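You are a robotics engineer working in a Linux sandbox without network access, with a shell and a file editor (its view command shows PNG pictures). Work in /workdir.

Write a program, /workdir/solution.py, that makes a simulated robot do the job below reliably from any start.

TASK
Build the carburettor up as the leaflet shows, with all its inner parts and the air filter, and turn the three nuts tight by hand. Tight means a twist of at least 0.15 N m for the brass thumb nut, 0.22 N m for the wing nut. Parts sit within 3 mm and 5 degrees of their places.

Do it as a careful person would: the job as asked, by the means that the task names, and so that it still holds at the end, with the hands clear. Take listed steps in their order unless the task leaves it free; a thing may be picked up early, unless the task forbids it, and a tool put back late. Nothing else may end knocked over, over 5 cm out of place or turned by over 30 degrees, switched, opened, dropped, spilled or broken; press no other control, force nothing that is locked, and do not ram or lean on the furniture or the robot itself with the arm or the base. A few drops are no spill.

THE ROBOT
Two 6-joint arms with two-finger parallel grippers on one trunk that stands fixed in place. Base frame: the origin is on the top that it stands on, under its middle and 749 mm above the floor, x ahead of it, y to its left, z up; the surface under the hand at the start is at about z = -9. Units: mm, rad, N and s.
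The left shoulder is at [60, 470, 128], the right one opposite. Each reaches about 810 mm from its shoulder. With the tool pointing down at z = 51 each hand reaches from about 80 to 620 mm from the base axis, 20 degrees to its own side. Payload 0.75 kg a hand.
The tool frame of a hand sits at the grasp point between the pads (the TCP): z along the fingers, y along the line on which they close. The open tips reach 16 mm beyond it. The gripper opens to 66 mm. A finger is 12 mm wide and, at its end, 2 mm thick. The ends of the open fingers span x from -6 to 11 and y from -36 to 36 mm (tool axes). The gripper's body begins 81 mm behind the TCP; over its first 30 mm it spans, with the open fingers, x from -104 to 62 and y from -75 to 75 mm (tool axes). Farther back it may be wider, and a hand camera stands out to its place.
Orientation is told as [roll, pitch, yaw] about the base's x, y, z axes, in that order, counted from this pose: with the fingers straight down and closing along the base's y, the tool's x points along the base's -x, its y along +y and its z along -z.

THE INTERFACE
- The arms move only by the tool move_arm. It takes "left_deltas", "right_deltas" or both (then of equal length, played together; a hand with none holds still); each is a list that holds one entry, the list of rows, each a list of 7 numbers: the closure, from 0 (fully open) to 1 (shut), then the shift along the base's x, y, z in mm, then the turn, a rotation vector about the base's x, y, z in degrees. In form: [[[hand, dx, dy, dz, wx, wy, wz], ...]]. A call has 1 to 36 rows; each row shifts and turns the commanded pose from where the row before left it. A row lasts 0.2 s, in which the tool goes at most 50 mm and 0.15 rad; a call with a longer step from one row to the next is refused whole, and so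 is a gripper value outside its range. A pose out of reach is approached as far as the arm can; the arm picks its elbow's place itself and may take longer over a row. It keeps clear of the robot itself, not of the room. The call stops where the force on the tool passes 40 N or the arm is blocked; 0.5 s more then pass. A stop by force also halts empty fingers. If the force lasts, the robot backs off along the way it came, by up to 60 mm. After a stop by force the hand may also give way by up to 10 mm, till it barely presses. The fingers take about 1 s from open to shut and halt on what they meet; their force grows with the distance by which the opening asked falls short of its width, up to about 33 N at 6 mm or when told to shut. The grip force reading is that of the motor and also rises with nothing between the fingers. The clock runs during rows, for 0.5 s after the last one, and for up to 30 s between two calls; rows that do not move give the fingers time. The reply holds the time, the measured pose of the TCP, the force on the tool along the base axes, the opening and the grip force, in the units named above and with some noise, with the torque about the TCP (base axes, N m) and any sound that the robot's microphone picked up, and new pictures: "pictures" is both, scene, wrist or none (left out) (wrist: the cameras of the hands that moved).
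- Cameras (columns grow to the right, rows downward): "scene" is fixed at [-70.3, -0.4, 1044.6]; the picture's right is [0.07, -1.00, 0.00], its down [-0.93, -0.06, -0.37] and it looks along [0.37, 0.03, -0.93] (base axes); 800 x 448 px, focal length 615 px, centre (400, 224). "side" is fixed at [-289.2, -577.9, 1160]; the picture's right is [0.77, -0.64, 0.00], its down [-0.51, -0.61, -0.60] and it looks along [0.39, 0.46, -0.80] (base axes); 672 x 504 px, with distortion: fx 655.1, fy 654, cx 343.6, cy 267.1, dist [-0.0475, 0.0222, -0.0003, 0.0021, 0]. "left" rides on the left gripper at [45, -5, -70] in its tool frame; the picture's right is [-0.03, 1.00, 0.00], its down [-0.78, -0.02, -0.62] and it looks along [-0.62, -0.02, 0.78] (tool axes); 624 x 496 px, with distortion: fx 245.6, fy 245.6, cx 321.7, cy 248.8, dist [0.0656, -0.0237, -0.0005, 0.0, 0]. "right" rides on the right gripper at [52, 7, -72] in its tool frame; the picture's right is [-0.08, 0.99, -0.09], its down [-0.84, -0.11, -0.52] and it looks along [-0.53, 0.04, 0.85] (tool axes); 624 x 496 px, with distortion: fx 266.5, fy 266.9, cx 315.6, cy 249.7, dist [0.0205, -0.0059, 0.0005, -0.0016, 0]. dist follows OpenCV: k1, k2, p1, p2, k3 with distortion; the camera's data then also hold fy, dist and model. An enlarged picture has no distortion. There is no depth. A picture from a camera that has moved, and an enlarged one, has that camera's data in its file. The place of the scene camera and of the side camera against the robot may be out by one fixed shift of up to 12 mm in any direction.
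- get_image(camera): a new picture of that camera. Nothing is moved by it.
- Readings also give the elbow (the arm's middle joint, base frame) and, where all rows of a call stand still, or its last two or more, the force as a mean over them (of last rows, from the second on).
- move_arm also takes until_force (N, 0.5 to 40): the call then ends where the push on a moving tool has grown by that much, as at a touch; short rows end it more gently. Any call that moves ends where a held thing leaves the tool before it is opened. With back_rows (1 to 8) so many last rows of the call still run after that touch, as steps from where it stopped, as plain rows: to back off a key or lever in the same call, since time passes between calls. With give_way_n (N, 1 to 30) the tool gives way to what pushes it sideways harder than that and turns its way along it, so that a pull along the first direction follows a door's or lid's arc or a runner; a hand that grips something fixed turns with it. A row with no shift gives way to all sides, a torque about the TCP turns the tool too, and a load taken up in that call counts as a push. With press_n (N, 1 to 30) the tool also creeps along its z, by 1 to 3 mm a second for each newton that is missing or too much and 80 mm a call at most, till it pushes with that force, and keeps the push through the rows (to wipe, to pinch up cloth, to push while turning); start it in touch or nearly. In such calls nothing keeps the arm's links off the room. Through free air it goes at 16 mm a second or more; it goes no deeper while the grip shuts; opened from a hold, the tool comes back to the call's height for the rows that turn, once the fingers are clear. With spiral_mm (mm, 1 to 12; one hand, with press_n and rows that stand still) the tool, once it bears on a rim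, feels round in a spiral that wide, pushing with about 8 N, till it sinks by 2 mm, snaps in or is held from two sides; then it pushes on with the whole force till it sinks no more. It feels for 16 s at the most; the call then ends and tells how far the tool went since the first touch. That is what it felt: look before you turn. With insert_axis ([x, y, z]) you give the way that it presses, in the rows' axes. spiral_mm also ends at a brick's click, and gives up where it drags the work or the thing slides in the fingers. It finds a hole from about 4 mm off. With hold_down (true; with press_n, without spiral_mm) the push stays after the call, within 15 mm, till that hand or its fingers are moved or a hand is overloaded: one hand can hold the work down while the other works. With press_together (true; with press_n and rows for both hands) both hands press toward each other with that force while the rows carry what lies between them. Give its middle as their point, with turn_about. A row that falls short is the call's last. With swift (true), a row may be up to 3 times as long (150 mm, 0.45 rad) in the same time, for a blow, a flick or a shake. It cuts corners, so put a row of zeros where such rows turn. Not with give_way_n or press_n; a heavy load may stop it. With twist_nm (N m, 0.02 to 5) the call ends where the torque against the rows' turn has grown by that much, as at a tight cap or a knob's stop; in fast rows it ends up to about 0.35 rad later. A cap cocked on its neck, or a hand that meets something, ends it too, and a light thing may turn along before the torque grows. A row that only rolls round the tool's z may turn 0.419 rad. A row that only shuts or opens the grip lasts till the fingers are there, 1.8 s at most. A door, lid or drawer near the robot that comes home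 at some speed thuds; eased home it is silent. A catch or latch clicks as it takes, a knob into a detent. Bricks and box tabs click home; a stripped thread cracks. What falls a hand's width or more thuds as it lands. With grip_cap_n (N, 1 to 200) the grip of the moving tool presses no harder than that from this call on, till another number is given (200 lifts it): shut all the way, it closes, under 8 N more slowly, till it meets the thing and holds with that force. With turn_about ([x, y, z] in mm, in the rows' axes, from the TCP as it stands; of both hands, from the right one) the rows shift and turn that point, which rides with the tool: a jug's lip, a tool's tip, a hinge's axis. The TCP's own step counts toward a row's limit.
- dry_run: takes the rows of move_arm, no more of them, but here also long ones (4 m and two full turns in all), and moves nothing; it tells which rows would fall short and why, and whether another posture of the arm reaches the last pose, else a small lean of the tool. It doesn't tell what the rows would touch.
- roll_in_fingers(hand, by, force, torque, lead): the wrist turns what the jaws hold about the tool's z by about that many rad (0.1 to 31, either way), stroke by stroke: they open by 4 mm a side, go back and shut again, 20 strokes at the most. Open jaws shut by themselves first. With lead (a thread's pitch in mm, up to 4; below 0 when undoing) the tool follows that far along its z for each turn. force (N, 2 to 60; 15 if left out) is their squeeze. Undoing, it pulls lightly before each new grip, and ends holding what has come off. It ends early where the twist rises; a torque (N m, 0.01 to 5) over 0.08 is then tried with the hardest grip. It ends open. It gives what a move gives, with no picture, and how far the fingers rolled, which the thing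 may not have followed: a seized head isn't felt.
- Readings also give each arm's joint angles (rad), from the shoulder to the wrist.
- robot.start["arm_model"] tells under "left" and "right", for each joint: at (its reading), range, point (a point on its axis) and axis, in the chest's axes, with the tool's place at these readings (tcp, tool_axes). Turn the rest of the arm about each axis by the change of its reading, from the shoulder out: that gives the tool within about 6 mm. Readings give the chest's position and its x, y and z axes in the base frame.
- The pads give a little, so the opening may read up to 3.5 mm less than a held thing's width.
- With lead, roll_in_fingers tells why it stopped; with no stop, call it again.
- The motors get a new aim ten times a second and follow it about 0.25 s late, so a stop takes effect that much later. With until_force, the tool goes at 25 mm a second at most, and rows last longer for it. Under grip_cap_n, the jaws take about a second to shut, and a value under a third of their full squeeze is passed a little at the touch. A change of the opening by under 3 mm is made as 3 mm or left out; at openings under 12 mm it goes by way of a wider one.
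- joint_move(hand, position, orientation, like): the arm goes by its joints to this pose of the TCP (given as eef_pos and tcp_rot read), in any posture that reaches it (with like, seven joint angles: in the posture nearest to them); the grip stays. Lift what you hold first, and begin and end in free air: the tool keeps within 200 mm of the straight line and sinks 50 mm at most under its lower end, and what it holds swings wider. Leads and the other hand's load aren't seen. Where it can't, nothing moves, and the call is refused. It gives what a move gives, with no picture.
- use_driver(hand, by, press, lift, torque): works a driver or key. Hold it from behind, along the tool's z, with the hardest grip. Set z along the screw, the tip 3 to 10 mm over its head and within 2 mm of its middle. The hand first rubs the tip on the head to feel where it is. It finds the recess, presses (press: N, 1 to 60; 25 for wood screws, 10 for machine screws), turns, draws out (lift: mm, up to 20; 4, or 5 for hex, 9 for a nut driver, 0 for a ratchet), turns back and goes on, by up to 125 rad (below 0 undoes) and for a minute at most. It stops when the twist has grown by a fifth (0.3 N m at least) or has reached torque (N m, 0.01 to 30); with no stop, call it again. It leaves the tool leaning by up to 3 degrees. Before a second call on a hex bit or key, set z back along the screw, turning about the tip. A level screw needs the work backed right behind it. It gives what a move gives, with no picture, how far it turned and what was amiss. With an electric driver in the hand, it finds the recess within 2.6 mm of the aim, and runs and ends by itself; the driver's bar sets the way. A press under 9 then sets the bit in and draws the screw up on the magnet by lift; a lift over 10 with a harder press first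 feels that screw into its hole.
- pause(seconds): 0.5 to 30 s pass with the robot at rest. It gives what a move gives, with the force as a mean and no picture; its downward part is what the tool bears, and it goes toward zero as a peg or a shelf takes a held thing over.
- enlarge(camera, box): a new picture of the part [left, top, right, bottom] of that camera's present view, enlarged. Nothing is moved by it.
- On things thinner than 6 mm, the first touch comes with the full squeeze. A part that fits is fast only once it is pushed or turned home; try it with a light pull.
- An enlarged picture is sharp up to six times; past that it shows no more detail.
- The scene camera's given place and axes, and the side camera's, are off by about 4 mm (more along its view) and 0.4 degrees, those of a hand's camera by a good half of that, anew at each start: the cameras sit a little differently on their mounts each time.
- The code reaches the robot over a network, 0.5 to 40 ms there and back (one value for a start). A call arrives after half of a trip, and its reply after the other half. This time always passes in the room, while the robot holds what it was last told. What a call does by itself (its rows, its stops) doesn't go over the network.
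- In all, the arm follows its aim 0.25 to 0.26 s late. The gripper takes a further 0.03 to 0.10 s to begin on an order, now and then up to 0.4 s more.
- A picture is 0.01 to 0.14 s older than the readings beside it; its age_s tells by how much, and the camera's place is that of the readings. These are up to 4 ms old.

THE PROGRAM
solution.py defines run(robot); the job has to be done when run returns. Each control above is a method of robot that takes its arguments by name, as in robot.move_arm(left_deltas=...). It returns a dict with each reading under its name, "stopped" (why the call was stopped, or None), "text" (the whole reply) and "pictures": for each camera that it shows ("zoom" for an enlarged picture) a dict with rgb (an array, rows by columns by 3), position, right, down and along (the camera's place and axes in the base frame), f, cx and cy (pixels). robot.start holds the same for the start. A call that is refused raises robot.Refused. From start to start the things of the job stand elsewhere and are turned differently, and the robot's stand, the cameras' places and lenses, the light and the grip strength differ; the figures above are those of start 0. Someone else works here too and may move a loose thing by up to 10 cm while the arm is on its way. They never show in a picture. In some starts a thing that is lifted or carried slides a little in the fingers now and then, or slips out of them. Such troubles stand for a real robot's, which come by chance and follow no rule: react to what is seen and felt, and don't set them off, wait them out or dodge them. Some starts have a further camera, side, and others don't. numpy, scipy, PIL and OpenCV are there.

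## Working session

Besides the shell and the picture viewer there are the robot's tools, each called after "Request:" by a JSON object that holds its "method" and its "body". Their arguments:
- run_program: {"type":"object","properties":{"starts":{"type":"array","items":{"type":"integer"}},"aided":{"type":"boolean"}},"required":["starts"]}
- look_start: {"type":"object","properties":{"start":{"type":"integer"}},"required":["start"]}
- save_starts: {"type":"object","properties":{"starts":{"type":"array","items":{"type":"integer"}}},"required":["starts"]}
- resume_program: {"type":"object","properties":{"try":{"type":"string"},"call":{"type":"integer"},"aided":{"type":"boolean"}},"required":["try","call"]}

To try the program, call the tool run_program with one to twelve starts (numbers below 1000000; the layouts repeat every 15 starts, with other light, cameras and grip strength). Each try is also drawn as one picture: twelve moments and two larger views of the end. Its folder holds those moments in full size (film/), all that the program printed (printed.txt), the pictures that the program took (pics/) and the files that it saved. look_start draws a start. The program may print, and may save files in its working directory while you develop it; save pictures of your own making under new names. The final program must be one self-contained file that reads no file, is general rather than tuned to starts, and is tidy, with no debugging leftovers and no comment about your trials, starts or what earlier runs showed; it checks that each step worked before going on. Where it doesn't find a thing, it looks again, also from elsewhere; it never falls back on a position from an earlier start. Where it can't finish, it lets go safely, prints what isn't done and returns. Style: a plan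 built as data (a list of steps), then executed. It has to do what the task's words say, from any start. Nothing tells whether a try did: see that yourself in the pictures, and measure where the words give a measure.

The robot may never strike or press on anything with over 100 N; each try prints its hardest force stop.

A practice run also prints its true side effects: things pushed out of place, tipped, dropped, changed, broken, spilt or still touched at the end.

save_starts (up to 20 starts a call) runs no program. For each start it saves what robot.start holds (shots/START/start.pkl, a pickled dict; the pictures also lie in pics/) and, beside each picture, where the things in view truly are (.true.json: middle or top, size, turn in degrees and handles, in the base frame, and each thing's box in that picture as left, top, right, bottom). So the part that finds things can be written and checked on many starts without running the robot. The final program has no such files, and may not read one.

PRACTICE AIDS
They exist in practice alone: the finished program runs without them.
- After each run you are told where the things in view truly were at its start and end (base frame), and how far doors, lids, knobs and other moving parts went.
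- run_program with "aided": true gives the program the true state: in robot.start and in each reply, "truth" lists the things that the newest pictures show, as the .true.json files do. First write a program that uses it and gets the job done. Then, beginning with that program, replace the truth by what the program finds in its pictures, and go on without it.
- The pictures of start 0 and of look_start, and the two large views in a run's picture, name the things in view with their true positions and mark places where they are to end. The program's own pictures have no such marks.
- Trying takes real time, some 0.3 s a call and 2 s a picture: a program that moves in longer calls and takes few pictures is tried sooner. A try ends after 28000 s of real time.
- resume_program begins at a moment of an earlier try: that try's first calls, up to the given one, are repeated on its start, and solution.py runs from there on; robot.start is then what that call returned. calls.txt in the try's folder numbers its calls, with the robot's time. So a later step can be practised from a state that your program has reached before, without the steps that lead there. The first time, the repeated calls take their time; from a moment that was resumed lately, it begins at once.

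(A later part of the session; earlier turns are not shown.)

Request:
{"method": "run_program", "body": {"starts": [241,242,244,245,247,248,250,252,253,254]}}

```text
start 241: the program ran to its end; ended at 1973 s after 1251 calls; force stops 0; side effects: none; picture: runs/047_start241/film.png
truly, at the start (base frame, mm): brass emulsion tube middle [216.0, 371.0, 14.0], turned -103.0 degrees; brass emulsion tube middle [208.0, 338.0, 14.0], turned -103.0 degrees; pump spring middle [200.0, 304.0, 4.0], turned -103.0 degrees; pump plunger middle [192.0, 270.0, 7.0], turned -103.0 degrees; fuel strainer middle [140.0, 368.0, 10.0], turned -88.0 degrees; grey choke tube middle [122.0, 164.0, 7.0], turned -102.0 degrees; grey choke tube middle [140.0, 305.0, 7.0], turned -79.0 degrees; booster venturi middle [287.0, 381.0, 0.0], turned -105.0 degrees; booster venturi middle [306.0, 466.0, 0.0], turned -92.0 degrees; brass float middle [380.0, 223.0, 8.0], turned -119.0 degrees; green gasket middle [150.0, -63.0, 5.0], turned -111.0 degrees; top cover middle [50.0, -249.0, 29.0], turned -110.0 degrees; filter element middle [389.0, 387.0, 11.0], turned -94.0 degrees; filter lid middle [281.0, -81.0, 1.0], turned -108.0 degrees; brass thumb nut middle [384.0, -154.0, 2.0], turned -142.0 degrees; brass thumb nut middle [352.0, -250.0, 2.0], turned -86.0 degrees
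truly, at the end (base frame, mm): brass emulsion tube middle [213.0, 125.0, 53.0], turned -89.0 degrees; brass emulsion tube middle [208.0, 103.0, 53.0], turned -13.0 degrees; pump spring middle [191.0, 68.0, 44.0], turned -94.0 degrees; pump plunger middle [190.0, 68.0, 61.0], turned -88.0 degrees; fuel strainer middle [213.0, 164.0, 53.0], turned -66.0 degrees; grey choke tube middle [182.0, 98.0, 50.0], turned -68.0 degrees; grey choke tube middle [192.0, 140.0, 50.0], turned -56.0 degrees; booster venturi middle [193.0, 140.0, 66.0], turned 137.0 degrees; booster venturi middle [182.0, 98.0, 66.0], turned 137.0 degrees; brass float middle [236.0, 106.0, 50.0], turned -104.0 degrees; green gasket middle [210.0, 114.0, 61.0], turned -103.0 degrees; top cover middle [193.0, 117.0, 97.0], turned -104.0 degrees; filter element middle [187.0, 119.0, 95.0], turned -149.0 degrees; filter lid middle [188.0, 119.0, 117.0], turned -141.0 degrees; brass thumb nut middle [228.0, 55.0, 82.0], turned 107.0 degrees; brass thumb nut middle [253.0, 158.0, 82.0], turned -123.0 degrees
Trouble: the fuel strainer does not go in.
The thumb nut is tight at 0.24 N m.
The thumb nut is tight at 0.25 N m.
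The wing nut is tight at 0.37 N m.
The carburettor is built up.

start 242: the program ran to its end; ended at 1643 s after 1031 calls; force stops 0; side effects: none; picture: runs/047_start242/film.png
truly, at the start (base frame, mm): brass emulsion tube middle [220.0, 359.0, 14.0], turned -100.0 degrees; brass emulsion tube middle [214.0, 325.0, 14.0], turned -100.0 degrees; pump spring middle [207.0, 289.0, 4.0], turned -100.0 degrees; pump plunger middle [200.0, 253.0, 7.0], turned -100.0 degrees; fuel strainer middle [221.0, 472.0, 10.0], turned -136.0 degrees; grey choke tube middle [254.0, 222.0, 7.0], turned -98.0 degrees; grey choke tube middle [286.0, 272.0, 7.0], turned -90.0 degrees; booster venturi middle [310.0, 343.0, 0.0], turned -85.0 degrees; booster venturi middle [308.0, 435.0, 0.0], turned -104.0 degrees; brass float middle [383.0, 182.0, 8.0], turned -88.0 degrees; green gasket middle [163.0, -77.0, 4.0], turned -100.0 degrees; top cover middle [82.0, -254.0, 29.0], turned -91.0 degrees; filter element middle [411.0, 329.0, 11.0], turned -96.0 degrees; filter lid middle [337.0, -78.0, 1.0], turned -118.0 degrees; brass thumb nut middle [211.0, -233.0, 2.0], turned -85.0 degrees; brass thumb nut middle [394.0, -224.0, 2.0], turned -80.0 degrees
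truly, at the end (base frame, mm): brass emulsion tube middle [229.0, 111.0, 55.0], turned -69.0 degrees; brass emulsion tube middle [225.0, 88.0, 55.0], turned -10.0 degrees; pump spring middle [208.0, 51.0, 45.0], turned -100.0 degrees; pump plunger middle [208.0, 50.0, 63.0], turned -84.0 degrees; fuel strainer middle [227.0, 151.0, 54.0], turned 111.0 degrees; grey choke tube middle [207.0, 125.0, 51.0], turned -60.0 degrees; grey choke tube middle [198.0, 82.0, 51.0], turned -53.0 degrees; booster venturi middle [198.0, 82.0, 68.0], turned -101.0 degrees; booster venturi middle [207.0, 126.0, 68.0], turned -100.0 degrees; brass float middle [252.0, 94.0, 52.0], turned -100.0 degrees; green gasket middle [226.0, 100.0, 63.0], turned -100.0 degrees; top cover middle [209.0, 102.0, 100.0], turned -101.0 degrees; filter element middle [203.0, 104.0, 98.0], turned -135.0 degrees; filter lid middle [203.0, 104.0, 121.0], turned -57.0 degrees; brass thumb nut middle [248.0, 40.0, 84.0], turned 24.0 degrees; brass thumb nut middle [268.0, 148.0, 84.0], turned 6.0 degrees
The thumb nut is tight at 0.27 N m.
The thumb nut is tight at 0.27 N m.
The wing nut is tight at 0.33 N m.
The carburettor is built up.

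start 244: the program ran to its end; ended at 1694 s after 1023 calls; force stops 0; side effects: none; picture: runs/047_start244/film.png
truly, at the start (base frame, mm): brass emulsion tube middle [245.0, 323.0, 21.0], turned -95.0 degrees; brass emulsion tube middle [242.0, 289.0, 21.0], turned -95.0 degrees; pump spring middle [239.0, 252.0, 11.0], turned -95.0 degrees; pump plunger middle [237.0, 216.0, 13.0], turned -95.0 degrees; fuel strainer middle [146.0, 337.0, 16.0], turned -116.0 degrees; grey choke tube middle [298.0, 217.0, 14.0], turned -82.0 degrees; grey choke tube middle [172.0, 246.0, 14.0], turned -132.0 degrees; booster venturi middle [306.0, 342.0, 6.0], turned -81.0 degrees; booster venturi middle [419.0, 412.0, 6.0], turned -89.0 degrees; brass float middle [376.0, 162.0, 14.0], turned -79.0 degrees; green gasket middle [140.0, -95.0, 6.0], turned -102.0 degrees; top cover middle [212.0, -324.0, 36.0], turned -91.0 degrees; filter element middle [418.0, 310.0, 17.0], turned -90.0 degrees; filter lid middle [418.0, -15.0, 7.0], turned -106.0 degrees; brass thumb nut middle [318.0, -151.0, 8.0], turned -134.0 degrees; brass thumb nut middle [457.0, -186.0, 8.0], turned -79.0 degrees
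truly, at the end (base frame, mm): brass emulsion tube middle [279.0, 77.0, 61.0], turned -79.0 degrees; brass emulsion tube middle [277.0, 54.0, 61.0], turned 162.0 degrees; pump spring middle [265.0, 16.0, 51.0], turned -132.0 degrees; pump plunger middle [265.0, 16.0, 69.0], turned -123.0 degrees; fuel strainer middle [273.0, 117.0, 61.0], turned -168.0 degrees; grey choke tube middle [255.0, 90.0, 58.0], turned -42.0 degrees; grey choke tube middle [252.0, 46.0, 58.0], turned -91.0 degrees; booster venturi middle [255.0, 90.0, 74.0], turned 145.0 degrees; booster venturi middle [252.0, 46.0, 74.0], turned -94.0 degrees; brass float middle [304.0, 63.0, 58.0], turned -94.0 degrees; green gasket middle [277.0, 66.0, 69.0], turned -95.0 degrees; top cover middle [260.0, 68.0, 106.0], turned -95.0 degrees; filter element middle [254.0, 69.0, 104.0], turned -153.0 degrees; filter lid middle [253.0, 69.0, 127.0], turned -109.0 degrees; brass thumb nut middle [305.0, 9.0, 90.0], turned -56.0 degrees; brass thumb nut middle [314.0, 118.0, 90.0], turned 20.0 degrees
The thumb nut is tight at 0.32 N m.
The thumb nut is tight at 0.27 N m.
The wing nut is tight at 0.35 N m.
The carburettor is built up.

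start 245: the program ran to its end; ended at 1629 s after 976 calls; force stops 0; side effects: none; picture: runs/047_start245/film.png
truly, at the start (base frame, mm): brass emulsion tube middle [257.0, 306.0, 20.0], turned -97.0 degrees; brass emulsion tube middle [253.0, 273.0, 20.0], turned -97.0 degrees; pump spring middle [249.0, 237.0, 10.0], turned -97.0 degrees; pump plunger middle [244.0, 202.0, 12.0], turned -97.0 degrees; fuel strainer middle [148.0, 377.0, 15.0], turned -124.0 degrees; grey choke tube middle [379.0, 66.0, 13.0], turned -69.0 degrees; grey choke tube middle [301.0, 188.0, 13.0], turned -82.0 degrees; booster venturi middle [310.0, 328.0, 6.0], turned -97.0 degrees; booster venturi middle [190.0, 352.0, 6.0], turned -100.0 degrees; brass float middle [402.0, 159.0, 13.0], turned -76.0 degrees; green gasket middle [227.0, -131.0, 10.0], turned -99.0 degrees; top cover middle [199.0, -334.0, 34.0], turned -80.0 degrees; filter element middle [411.0, 278.0, 16.0], turned -97.0 degrees; filter lid middle [370.0, -124.0, 6.0], turned -99.0 degrees; brass thumb nut middle [418.0, -222.0, 7.0], turned -83.0 degrees; brass thumb nut middle [337.0, -317.0, 7.0], turned -117.0 degrees
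truly, at the end (base frame, mm): brass emulsion tube middle [280.0, 60.0, 59.0], turned -109.0 degrees; brass emulsion tube middle [278.0, 38.0, 59.0], turned -52.0 degrees; pump spring middle [263.0, 2.0, 49.0], turned -141.0 degrees; pump plunger middle [263.0, 1.0, 67.0], turned -144.0 degrees; fuel strainer middle [276.0, 99.0, 58.0], turned -72.0 degrees; grey choke tube middle [258.0, 74.0, 56.0], turned 29.0 degrees; grey choke tube middle [252.0, 30.0, 56.0], turned -51.0 degrees; booster venturi middle [258.0, 73.0, 72.0], turned 143.0 degrees; booster venturi middle [252.0, 30.0, 72.0], turned 142.0 degrees; brass float middle [305.0, 44.0, 56.0], turned -97.0 degrees; green gasket middle [278.0, 49.0, 67.0], turned -97.0 degrees; top cover middle [261.0, 51.0, 103.0], turned -97.0 degrees; filter element middle [255.0, 52.0, 101.0], turned -153.0 degrees; filter lid middle [255.0, 52.0, 123.0], turned -63.0 degrees; brass thumb nut middle [303.0, -8.0, 88.0], turned -47.0 degrees; brass thumb nut middle [316.0, 98.0, 88.0], turned -88.0 degrees
The thumb nut is tight at 0.26 N m.
The thumb nut is tight at 0.26 N m.
The wing nut is tight at 0.32 N m.
The carburettor is built up.

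start 247: the program ran to its end; ended at 1861 s after 1113 calls; force stops 0; side effects: none; picture: runs/047_start247/film.png
truly, at the start (base frame, mm): brass emulsion tube middle [289.0, 335.0, 15.0], turned -97.0 degrees; brass emulsion tube middle [285.0, 302.0, 15.0], turned -97.0 degrees; pump spring middle [281.0, 267.0, 5.0], turned -97.0 degrees; pump plunger middle [276.0, 231.0, 7.0], turned -97.0 degrees; fuel strainer middle [237.0, 419.0, 11.0], turned -133.0 degrees; grey choke tube middle [324.0, 218.0, 8.0], turned -94.0 degrees; grey choke tube middle [336.0, 281.0, 8.0], turned -105.0 degrees; booster venturi middle [402.0, 302.0, 1.0], turned -102.0 degrees; booster venturi middle [469.0, 328.0, 1.0], turned -132.0 degrees; brass float middle [489.0, 99.0, 8.0], turned -110.0 degrees; green gasket middle [258.0, -102.0, 5.0], turned -97.0 degrees; top cover middle [228.0, -317.0, 29.0], turned -113.0 degrees; filter element middle [515.0, 222.0, 11.0], turned -103.0 degrees; filter lid middle [468.0, -75.0, 2.0], turned -78.0 degrees; brass thumb nut middle [469.0, -206.0, 3.0], turned -61.0 degrees; brass thumb nut middle [360.0, -208.0, 3.0], turned -121.0 degrees
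truly, at the end (base frame, mm): brass emulsion tube middle [313.0, 90.0, 54.0], turned -96.0 degrees; brass emulsion tube middle [310.0, 67.0, 54.0], turned -53.0 degrees; pump spring middle [297.0, 30.0, 44.0], turned -142.0 degrees; pump plunger middle [296.0, 30.0, 61.0], turned -143.0 degrees; fuel strainer middle [308.0, 129.0, 53.0], turned 118.0 degrees; grey choke tube middle [290.0, 103.0, 51.0], turned -68.0 degrees; grey choke tube middle [285.0, 60.0, 51.0], turned -84.0 degrees; booster venturi middle [290.0, 103.0, 67.0], turned -97.0 degrees; booster venturi middle [285.0, 60.0, 67.0], turned 144.0 degrees; brass float middle [337.0, 76.0, 51.0], turned -98.0 degrees; green gasket middle [311.0, 78.0, 62.0], turned -97.0 degrees; top cover middle [294.0, 81.0, 98.0], turned -97.0 degrees; filter element middle [288.0, 81.0, 96.0], turned -142.0 degrees; filter lid middle [288.0, 81.0, 118.0], turned -46.0 degrees; brass thumb nut middle [336.0, 22.0, 82.0], turned 123.0 degrees; brass thumb nut middle [349.0, 127.0, 82.0], turned 18.0 degrees
The thumb nut is tight at 0.29 N m.
The thumb nut is tight at 0.25 N m.
Trouble: the filter lid is not where it was.
The wing nut is tight at 0.34 N m.
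The carburettor is built up.

start 248: the program ran to its end; ended at 1671 s after 1003 calls; force stops 0; side effects: none; picture: runs/047_start248/film.png
truly, at the start (base frame, mm): brass emulsion tube middle [213.0, 313.0, 14.0], turned -90.0 degrees; brass emulsion tube middle [213.0, 279.0, 14.0], turned -90.0 degrees; pump spring middle [214.0, 243.0, 4.0], turned -90.0 degrees; pump plunger middle [214.0, 207.0, 6.0], turned -90.0 degrees; fuel strainer middle [92.0, 273.0, 10.0], turned -121.0 degrees; grey choke tube middle [370.0, 113.0, 7.0], turned -69.0 degrees; grey choke tube middle [168.0, 152.0, 7.0], turned -71.0 degrees; booster venturi middle [268.0, 340.0, 0.0], turned -89.0 degrees; booster venturi middle [298.0, 427.0, 0.0], turned -88.0 degrees; brass float middle [398.0, 217.0, 7.0], turned -60.0 degrees; green gasket middle [240.0, -125.0, 4.0], turned -90.0 degrees; top cover middle [198.0, -305.0, 29.0], turned -56.0 degrees; filter element middle [410.0, 362.0, 11.0], turned -125.0 degrees; filter lid middle [433.0, -88.0, 1.0], turned -83.0 degrees; brass thumb nut middle [335.0, -178.0, 2.0], turned -82.0 degrees; brass thumb nut middle [364.0, -217.0, 2.0], turned -70.0 degrees
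truly, at the end (base frame, mm): brass emulsion tube middle [269.0, 72.0, 54.0], turned -73.0 degrees; brass emulsion tube middle [269.0, 49.0, 54.0], turned -29.0 degrees; pump spring middle [260.0, 11.0, 44.0], turned -133.0 degrees; pump plunger middle [260.0, 10.0, 62.0], turned -104.0 degrees; fuel strainer middle [259.0, 111.0, 53.0], turned -135.0 degrees; grey choke tube middle [244.0, 82.0, 50.0], turned 6.0 degrees; grey choke tube middle [244.0, 39.0, 50.0], turned -56.0 degrees; booster venturi middle [244.0, 82.0, 67.0], turned 150.0 degrees; booster venturi middle [244.0, 38.0, 67.0], turned 150.0 degrees; brass float middle [295.0, 62.0, 51.0], turned -90.0 degrees; green gasket middle [268.0, 61.0, 62.0], turned -90.0 degrees; top cover middle [250.0, 61.0, 98.0], turned -90.0 degrees; filter element middle [245.0, 60.0, 96.0], turned 177.0 degrees; filter lid middle [244.0, 60.0, 119.0], turned -51.0 degrees; brass thumb nut middle [300.0, 115.0, 83.0], turned -149.0 degrees; brass thumb nut middle [301.0, 7.0, 83.0], turned -35.0 degrees
The thumb nut is tight at 0.28 N m.
The thumb nut is tight at 0.27 N m.
The wing nut is tight at 0.36 N m.
The carburettor is built up.

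start 250: the program ran to its end; ended at 1881 s after 1097 calls; force stops 0; side effects: none; picture: runs/047_start250/film.png
truly, at the start (base frame, mm): brass emulsion tube middle [184.0, 343.0, 13.0], turned -86.0 degrees; brass emulsion tube middle [186.0, 308.0, 13.0], turned -86.0 degrees; pump spring middle [188.0, 271.0, 2.0], turned -86.0 degrees; pump plunger middle [191.0, 234.0, 5.0], turned -86.0 degrees; fuel strainer middle [50.0, 327.0, 8.0], turned -96.0 degrees; grey choke tube middle [267.0, 229.0, 5.0], turned -101.0 degrees; grey choke tube middle [388.0, 220.0, 5.0], turned -92.0 degrees; booster venturi middle [262.0, 308.0, -2.0], turned -86.0 degrees; booster venturi middle [271.0, 361.0, -2.0], turned -82.0 degrees; brass float middle [328.0, 265.0, 6.0], turned -101.0 degrees; green gasket middle [236.0, -94.0, 2.0], turned -86.0 degrees; top cover middle [208.0, -297.0, 28.0], turned -69.0 degrees; filter element middle [380.0, 396.0, 9.0], turned -75.0 degrees; filter lid middle [372.0, -70.0, -1.0], turned -83.0 degrees; brass thumb nut middle [313.0, -220.0, 0.0], turned -83.0 degrees; brass thumb nut middle [470.0, -122.0, 0.0], turned -104.0 degrees
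truly, at the end (base frame, mm): brass emulsion tube middle [253.0, 105.0, 54.0], turned 128.0 degrees; brass emulsion tube middle [255.0, 81.0, 54.0], turned 170.0 degrees; pump spring middle [249.0, 41.0, 43.0], turned -116.0 degrees; pump plunger middle [248.0, 41.0, 62.0], turned -117.0 degrees; fuel strainer middle [241.0, 144.0, 53.0], turned -107.0 degrees; grey choke tube middle [228.0, 113.0, 50.0], turned -54.0 degrees; grey choke tube middle [230.0, 69.0, 50.0], turned -62.0 degrees; booster venturi middle [230.0, 69.0, 67.0], turned -89.0 degrees; booster venturi middle [228.0, 113.0, 67.0], turned -86.0 degrees; brass float middle [282.0, 94.0, 51.0], turned -86.0 degrees; green gasket middle [253.0, 93.0, 62.0], turned -86.0 degrees; top cover middle [236.0, 91.0, 99.0], turned -86.0 degrees; filter element middle [230.0, 91.0, 97.0], turned -122.0 degrees; filter lid middle [229.0, 91.0, 120.0], turned -17.0 degrees; brass thumb nut middle [290.0, 40.0, 83.0], turned -154.0 degrees; brass thumb nut middle [283.0, 151.0, 83.0], turned -138.0 degrees
The thumb nut is tight at 0.32 N m.
The thumb nut is tight at 0.23 N m.
The wing nut is tight at 0.41 N m.
The carburettor is built up.

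start 252: the program ran to its end; ended at 1925 s after 1115 calls; force stops 0; side effects: none; picture: runs/047_start252/film.png
truly, at the start (base frame, mm): brass emulsion tube middle [240.0, 294.0, 15.0], turned -97.0 degrees; brass emulsion tube middle [237.0, 260.0, 15.0], turned -97.0 degrees; pump spring middle [232.0, 225.0, 5.0], turned -97.0 degrees; pump plunger middle [228.0, 189.0, 8.0], turned -97.0 degrees; fuel strainer middle [240.0, 377.0, 11.0], turned -76.0 degrees; grey choke tube middle [317.0, 162.0, 8.0], turned -96.0 degrees; grey choke tube middle [287.0, 222.0, 8.0], turned -95.0 degrees; booster venturi middle [186.0, 346.0, 1.0], turned -111.0 degrees; booster venturi middle [311.0, 305.0, 1.0], turned -86.0 degrees; brass float middle [439.0, 72.0, 9.0], turned -99.0 degrees; green gasket middle [214.0, -144.0, 6.0], turned -97.0 degrees; top cover middle [178.0, -309.0, 30.0], turned -81.0 degrees; filter element middle [404.0, 278.0, 12.0], turned -93.0 degrees; filter lid middle [351.0, -134.0, 2.0], turned -93.0 degrees; brass thumb nut middle [374.0, -232.0, 3.0], turned -108.0 degrees; brass thumb nut middle [474.0, -201.0, 3.0], turned -69.0 degrees
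truly, at the end (base frame, mm): brass emulsion tube middle [266.0, 48.0, 55.0], turned -65.0 degrees; brass emulsion tube middle [264.0, 25.0, 55.0], turned 160.0 degrees; pump spring middle [250.0, -12.0, 45.0], turned -42.0 degrees; pump plunger middle [251.0, -12.0, 63.0], turned 168.0 degrees; fuel strainer middle [261.0, 88.0, 55.0], turned -79.0 degrees; grey choke tube middle [243.0, 61.0, 52.0], turned -114.0 degrees; grey choke tube middle [238.0, 18.0, 52.0], turned -49.0 degrees; booster venturi middle [238.0, 18.0, 68.0], turned -96.0 degrees; booster venturi middle [243.0, 61.0, 68.0], turned -96.0 degrees; brass float middle [291.0, 33.0, 52.0], turned -95.0 degrees; green gasket middle [264.0, 37.0, 63.0], turned -96.0 degrees; top cover middle [247.0, 38.0, 100.0], turned -96.0 degrees; filter element middle [241.0, 39.0, 98.0], turned -164.0 degrees; filter lid middle [241.0, 39.0, 120.0], turned -101.0 degrees; brass thumb nut middle [302.0, 87.0, 84.0], turned -48.0 degrees; brass thumb nut middle [290.0, -20.0, 84.0], turned 85.0 degrees
Trouble: the right arm did not get there (stopped in row 5 (right hand): the held thing left the tool; the commanded pose is now the measured one).
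The thumb nut is tight at 0.26 N m.
The thumb nut is tight at 0.31 N m.
The wing nut is tight at 0.34 N m.
The carburettor is built up.

start 253: the program ran to its end; ended at 1814 s after 1073 calls; force stops 0; side effects: none; picture: runs/047_start253/film.png
truly, at the start (base frame, mm): brass emulsion tube middle [240.0, 201.0, 18.0], turned -92.0 degrees; brass emulsion tube middle [238.0, 166.0, 18.0], turned -92.0 degrees; pump spring middle [237.0, 129.0, 8.0], turned -92.0 degrees; pump plunger middle [235.0, 92.0, 10.0], turned -92.0 degrees; fuel strainer middle [289.0, 322.0, 14.0], turned -107.0 degrees; grey choke tube middle [398.0, -16.0, 11.0], turned -82.0 degrees; grey choke tube middle [320.0, 136.0, 11.0], turned -91.0 degrees; booster venturi middle [181.0, 221.0, 3.0], turned -63.0 degrees; booster venturi middle [314.0, 267.0, 3.0], turned -119.0 degrees; brass float middle [424.0, 69.0, 11.0], turned -123.0 degrees; green gasket middle [245.0, -239.0, 8.0], turned -92.0 degrees; top cover middle [247.0, -410.0, 33.0], turned -98.0 degrees; filter element middle [419.0, 197.0, 15.0], turned -98.0 degrees; filter lid middle [426.0, -153.0, 4.0], turned -93.0 degrees; brass thumb nut middle [369.0, -353.0, 5.0], turned -111.0 degrees; brass thumb nut middle [435.0, -305.0, 5.0], turned -64.0 degrees
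truly, at the end (base frame, mm): brass emulsion tube middle [284.0, -44.0, 59.0], turned 105.0 degrees; brass emulsion tube middle [283.0, -67.0, 59.0], turned 14.0 degrees; pump spring middle [271.0, -106.0, 49.0], turned 41.0 degrees; pump plunger middle [271.0, -107.0, 67.0], turned -141.0 degrees; fuel strainer middle [277.0, -3.0, 58.0], turned 160.0 degrees; grey choke tube middle [259.0, -32.0, 56.0], turned -134.0 degrees; grey choke tube middle [257.0, -77.0, 56.0], turned -62.0 degrees; booster venturi middle [259.0, -32.0, 73.0], turned -93.0 degrees; booster venturi middle [257.0, -77.0, 73.0], turned 148.0 degrees; brass float middle [311.0, -58.0, 56.0], turned -93.0 degrees; green gasket middle [282.0, -55.0, 67.0], turned -92.0 degrees; top cover middle [264.0, -55.0, 105.0], turned -92.0 degrees; filter element middle [419.0, 197.0, 15.0], turned -98.0 degrees; filter lid middle [426.0, -153.0, 4.0], turned -93.0 degrees; brass thumb nut middle [318.0, -1.0, 93.0], turned 51.0 degrees; brass thumb nut middle [313.0, -112.0, 89.0], turned -67.0 degrees
The thumb nut is tight at 0.27 N m.
The thumb nut has left the fingers over its seat.
Trouble: the fingers missed the thumb nut.
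Trouble: the right arm did not get there (stopped in row 8 (right hand): the held thing left the tool; the commanded pose is now the measured one).
Trouble: the right arm did not get there (stopped in row 6 (right hand): the held thing left the tool; the commanded pose is now the measured one).
Trouble: the right arm did not get there (stopped in row 6 (right hand): the held thing left the tool; the commanded pose is now the measured one).
Trouble: the right arm did not get there (stopped in row 8 (right hand): the held thing left the tool; the commanded pose is now the measured one).
Trouble: the right arm did not get there (stopped in row 6 (right hand): the held thing left the tool; the commanded pose is now the measured one).
Not done: thumb nut, filter element, filter lid, wing nut.

start 254: the program ran to its end; ended at 1851 s after 1028 calls; force stops 0; side effects: none; picture: runs/047_start254/film.png
truly, at the start (base frame, mm): brass emulsion tube middle [271.0, 396.0, 16.0], turned -129.0 degrees; brass emulsion tube middle [249.0, 369.0, 16.0], turned -129.0 degrees; pump spring middle [226.0, 340.0, 6.0], turned -129.0 degrees; pump plunger middle [203.0, 311.0, 9.0], turned -129.0 degrees; fuel strainer middle [176.0, 443.0, 12.0], turned -156.0 degrees; grey choke tube middle [131.0, 267.0, 9.0], turned -152.0 degrees; grey choke tube middle [285.0, 276.0, 9.0], turned -125.0 degrees; booster venturi middle [355.0, 350.0, 2.0], turned -148.0 degrees; booster venturi middle [407.0, 404.0, 2.0], turned -94.0 degrees; brass float middle [309.0, 195.0, 9.0], turned -151.0 degrees; green gasket middle [-75.0, 126.0, -5.0], turned -136.0 degrees; top cover middle [-91.0, -108.0, 31.0], turned -137.0 degrees; filter element middle [458.0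, 253.0, 13.0], turned -129.0 degrees; filter lid middle [166.0, -24.0, 3.0], turned -98.0 degrees; brass thumb nut middle [163.0, -176.0, 4.0], turned -136.0 degrees; brass thumb nut middle [89.0, -175.0, 4.0], turned -124.0 degrees
truly, at the end (base frame, mm): brass emulsion tube middle [161.0, 173.0, 57.0], turned -115.0 degrees; brass emulsion tube middle [147.0, 155.0, 57.0], turned -68.0 degrees; pump spring middle [115.0, 130.0, 47.0], turned -106.0 degrees; pump plunger middle [114.0, 130.0, 65.0], turned -128.0 degrees; fuel strainer middle [179.0, 210.0, 56.0], turned -121.0 degrees; grey choke tube middle [121.0, 162.0, 54.0], turned 173.0 degrees; grey choke tube middle [149.0, 197.0, 54.0], turned 152.0 degrees; booster venturi middle [149.0, 197.0, 70.0], turned 112.0 degrees; booster venturi middle [120.0, 163.0, 70.0], turned 113.0 degrees; brass float middle [175.0, 145.0, 54.0], turned -128.0 degrees; green gasket middle [154.0, 165.0, 65.0], turned -129.0 degrees; top cover middle [140.0, 176.0, 102.0], turned -129.0 degrees; filter element middle [135.0, 181.0, 101.0], turned -160.0 degrees; filter lid middle [135.0, 180.0, 123.0], turned -95.0 degrees; brass thumb nut middle [145.0, 101.0, 86.0], turned 135.0 degrees; brass thumb nut middle [214.0, 187.0, 86.0], turned 66.0 degrees
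The thumb nut is tight at 0.31 N m.
The thumb nut is tight at 0.29 N m.
The wing nut is tight at 0.31 N m.
The carburettor is built up.
```

```bash
cd /workdir && cat dev/ends.py && python dev/ends.py 047_start241 047_start242 047_start244 047_start245 047_start247 047_start248 047_start250 047_start252 047_start254; tail -230 runs/047_start253/calls.txt | awk '{printf "%s:%s%s ",$1,substr($4,1,1),(NF>4?"!":"")}'; echo; ls runs/047_start253/pics | tail -5
```

```text
import sys,glob,cv2,numpy as np
ims=[]
for run in sys.argv[1:]:
    fs=sorted(glob.glob(f'/workdir/runs/{run}/pics/*_zoom.png'),key=lambda f:int(f.split('/')[-1].split('_')[0]))
    for f in fs[-2:]:
        m=cv2.resize(cv2.imread(f)[::-1,::-1],(468,372),interpolation=cv2.INTER_AREA); cv2.putText(m,run,(4,16),0,.55,(0,0,255),2); ims.append(m)
ims+=[ims[0]*0]*(-len(ims)%4)
cv2.imwrite('/workdir/v/a.png',np.vstack([np.hstack(ims[k:k+4]) for k in range(0,len(ims),4)]))
844:m 845:m 846:m 847:m 848:e 849:e 850:m 851:m 852:m 853:m 854:m 855:m 856:m 857:m 858:m 859:m 860:m 861:m 862:m 863:m 864:m 865:m 866:m 867:m 868:m 869:m 870:m 871:m 872:e 873:e 874:m 875:m 876:m 877:m 878:m 879:m 880:p 881:m 882:m 883:m 884:m 885:m 886:e 887:e 888:e 889:e 890:e 891:m 892:e 893:e 894:e 895:e 896:e 897:m 898:m 899:e 900:e 901:e 902:e 903:e 904:m 905:e 906:m 907:m 908:m 909:m 910:m 911:m 912:e 913:m 914:m 915:m 916:m 917:m 918:m 919:m 920:m 921:m 922:p 923:m 924:m 925:m 926:m 927:m 928:m 929:e 930:e 931:e 932:e 933:e 934:m 935:e 936:e 937:e 938:e 939:e 940:m 941:e 942:e 943:e 944:e 945:e 946:m 947:m 948:e 949:m 950:m 951:m 952:e 953:m 954:m 955:m 956:m 957:m 958:m 959:m 960:p 961:m 962:m 963:m 964:m 965:m 966:m 967:e 968:e 969:e 970:e 971:e 972:m 973:e 974:e 975:e 976:e 977:e 978:m 979:e 980:e 981:e 982:e 983:e 984:m 985:m 986:e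 987:m 988:m 989:e 990:m 991:m 992:m 993:m 994:m 995:m 996:m 997:p 998:m 999:m 1000:m 1001:m 1002:m 1003:m 1004:e 1005:e 1006:e 1007:e 1008:e 1009:m 1010:e 1011:e 1012:e 1013:e 1014:e 1015:m 1016:e 1017:e 1018:e 1019:e 1020:e 1021:m 1022:m 1023:e 1024:m 1025:m 1026:e 1027:m 1028:m 1029:m 1030:m 1031:m 1032:m 1033:p 1034:m 1035:m 1036:m 1037:m 1038:m 1039:m 1040:e 1041:e 1042:e 1043:e 1044:e 1045:m 1046:e 1047:e 1048:e 1049:e 1050:e 1051:m 1052:e 1053:e 1054:e 1055:e 1056:e 1057:m 1058:m 1059:e 1060:m 1061:m 1062:e 1063:m 1064:m 1065:m 1066:m 1067:m 1068:p 1069:m 1070:m 1071:m 1072:m 1073:m 
996_zoom.png
998_zoom.json
998_zoom.png
999_zoom.json
999_zoom.png
```

View /workdir/v/a.png

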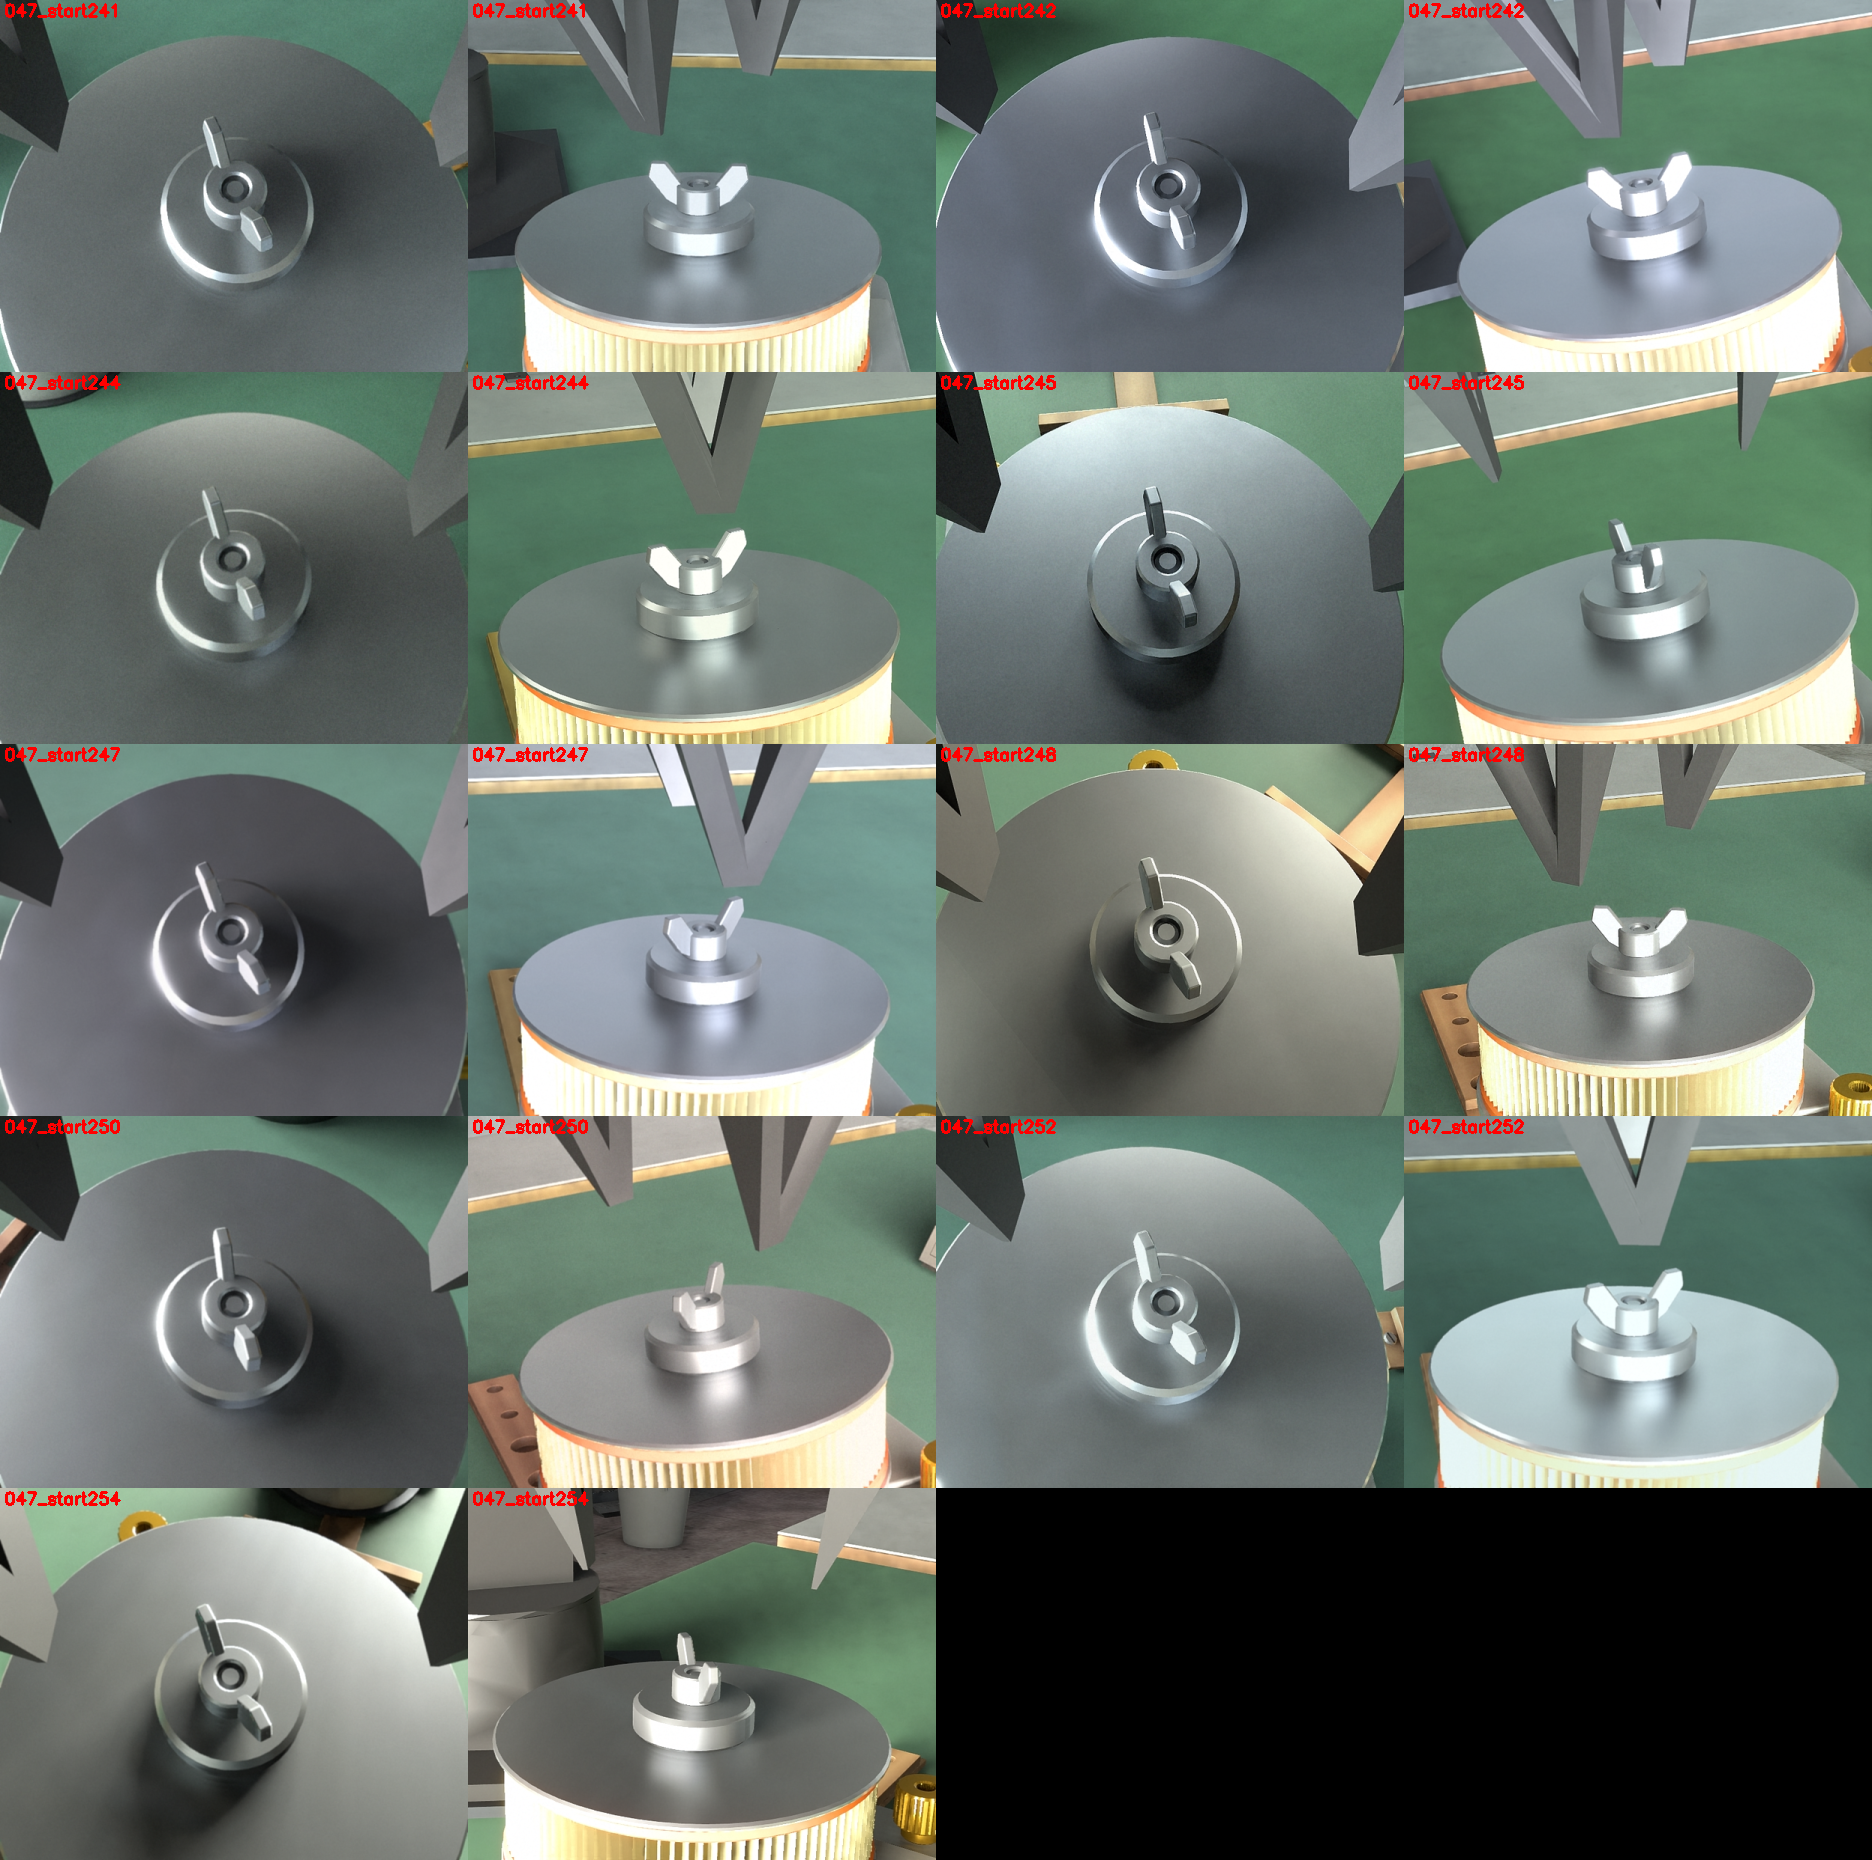

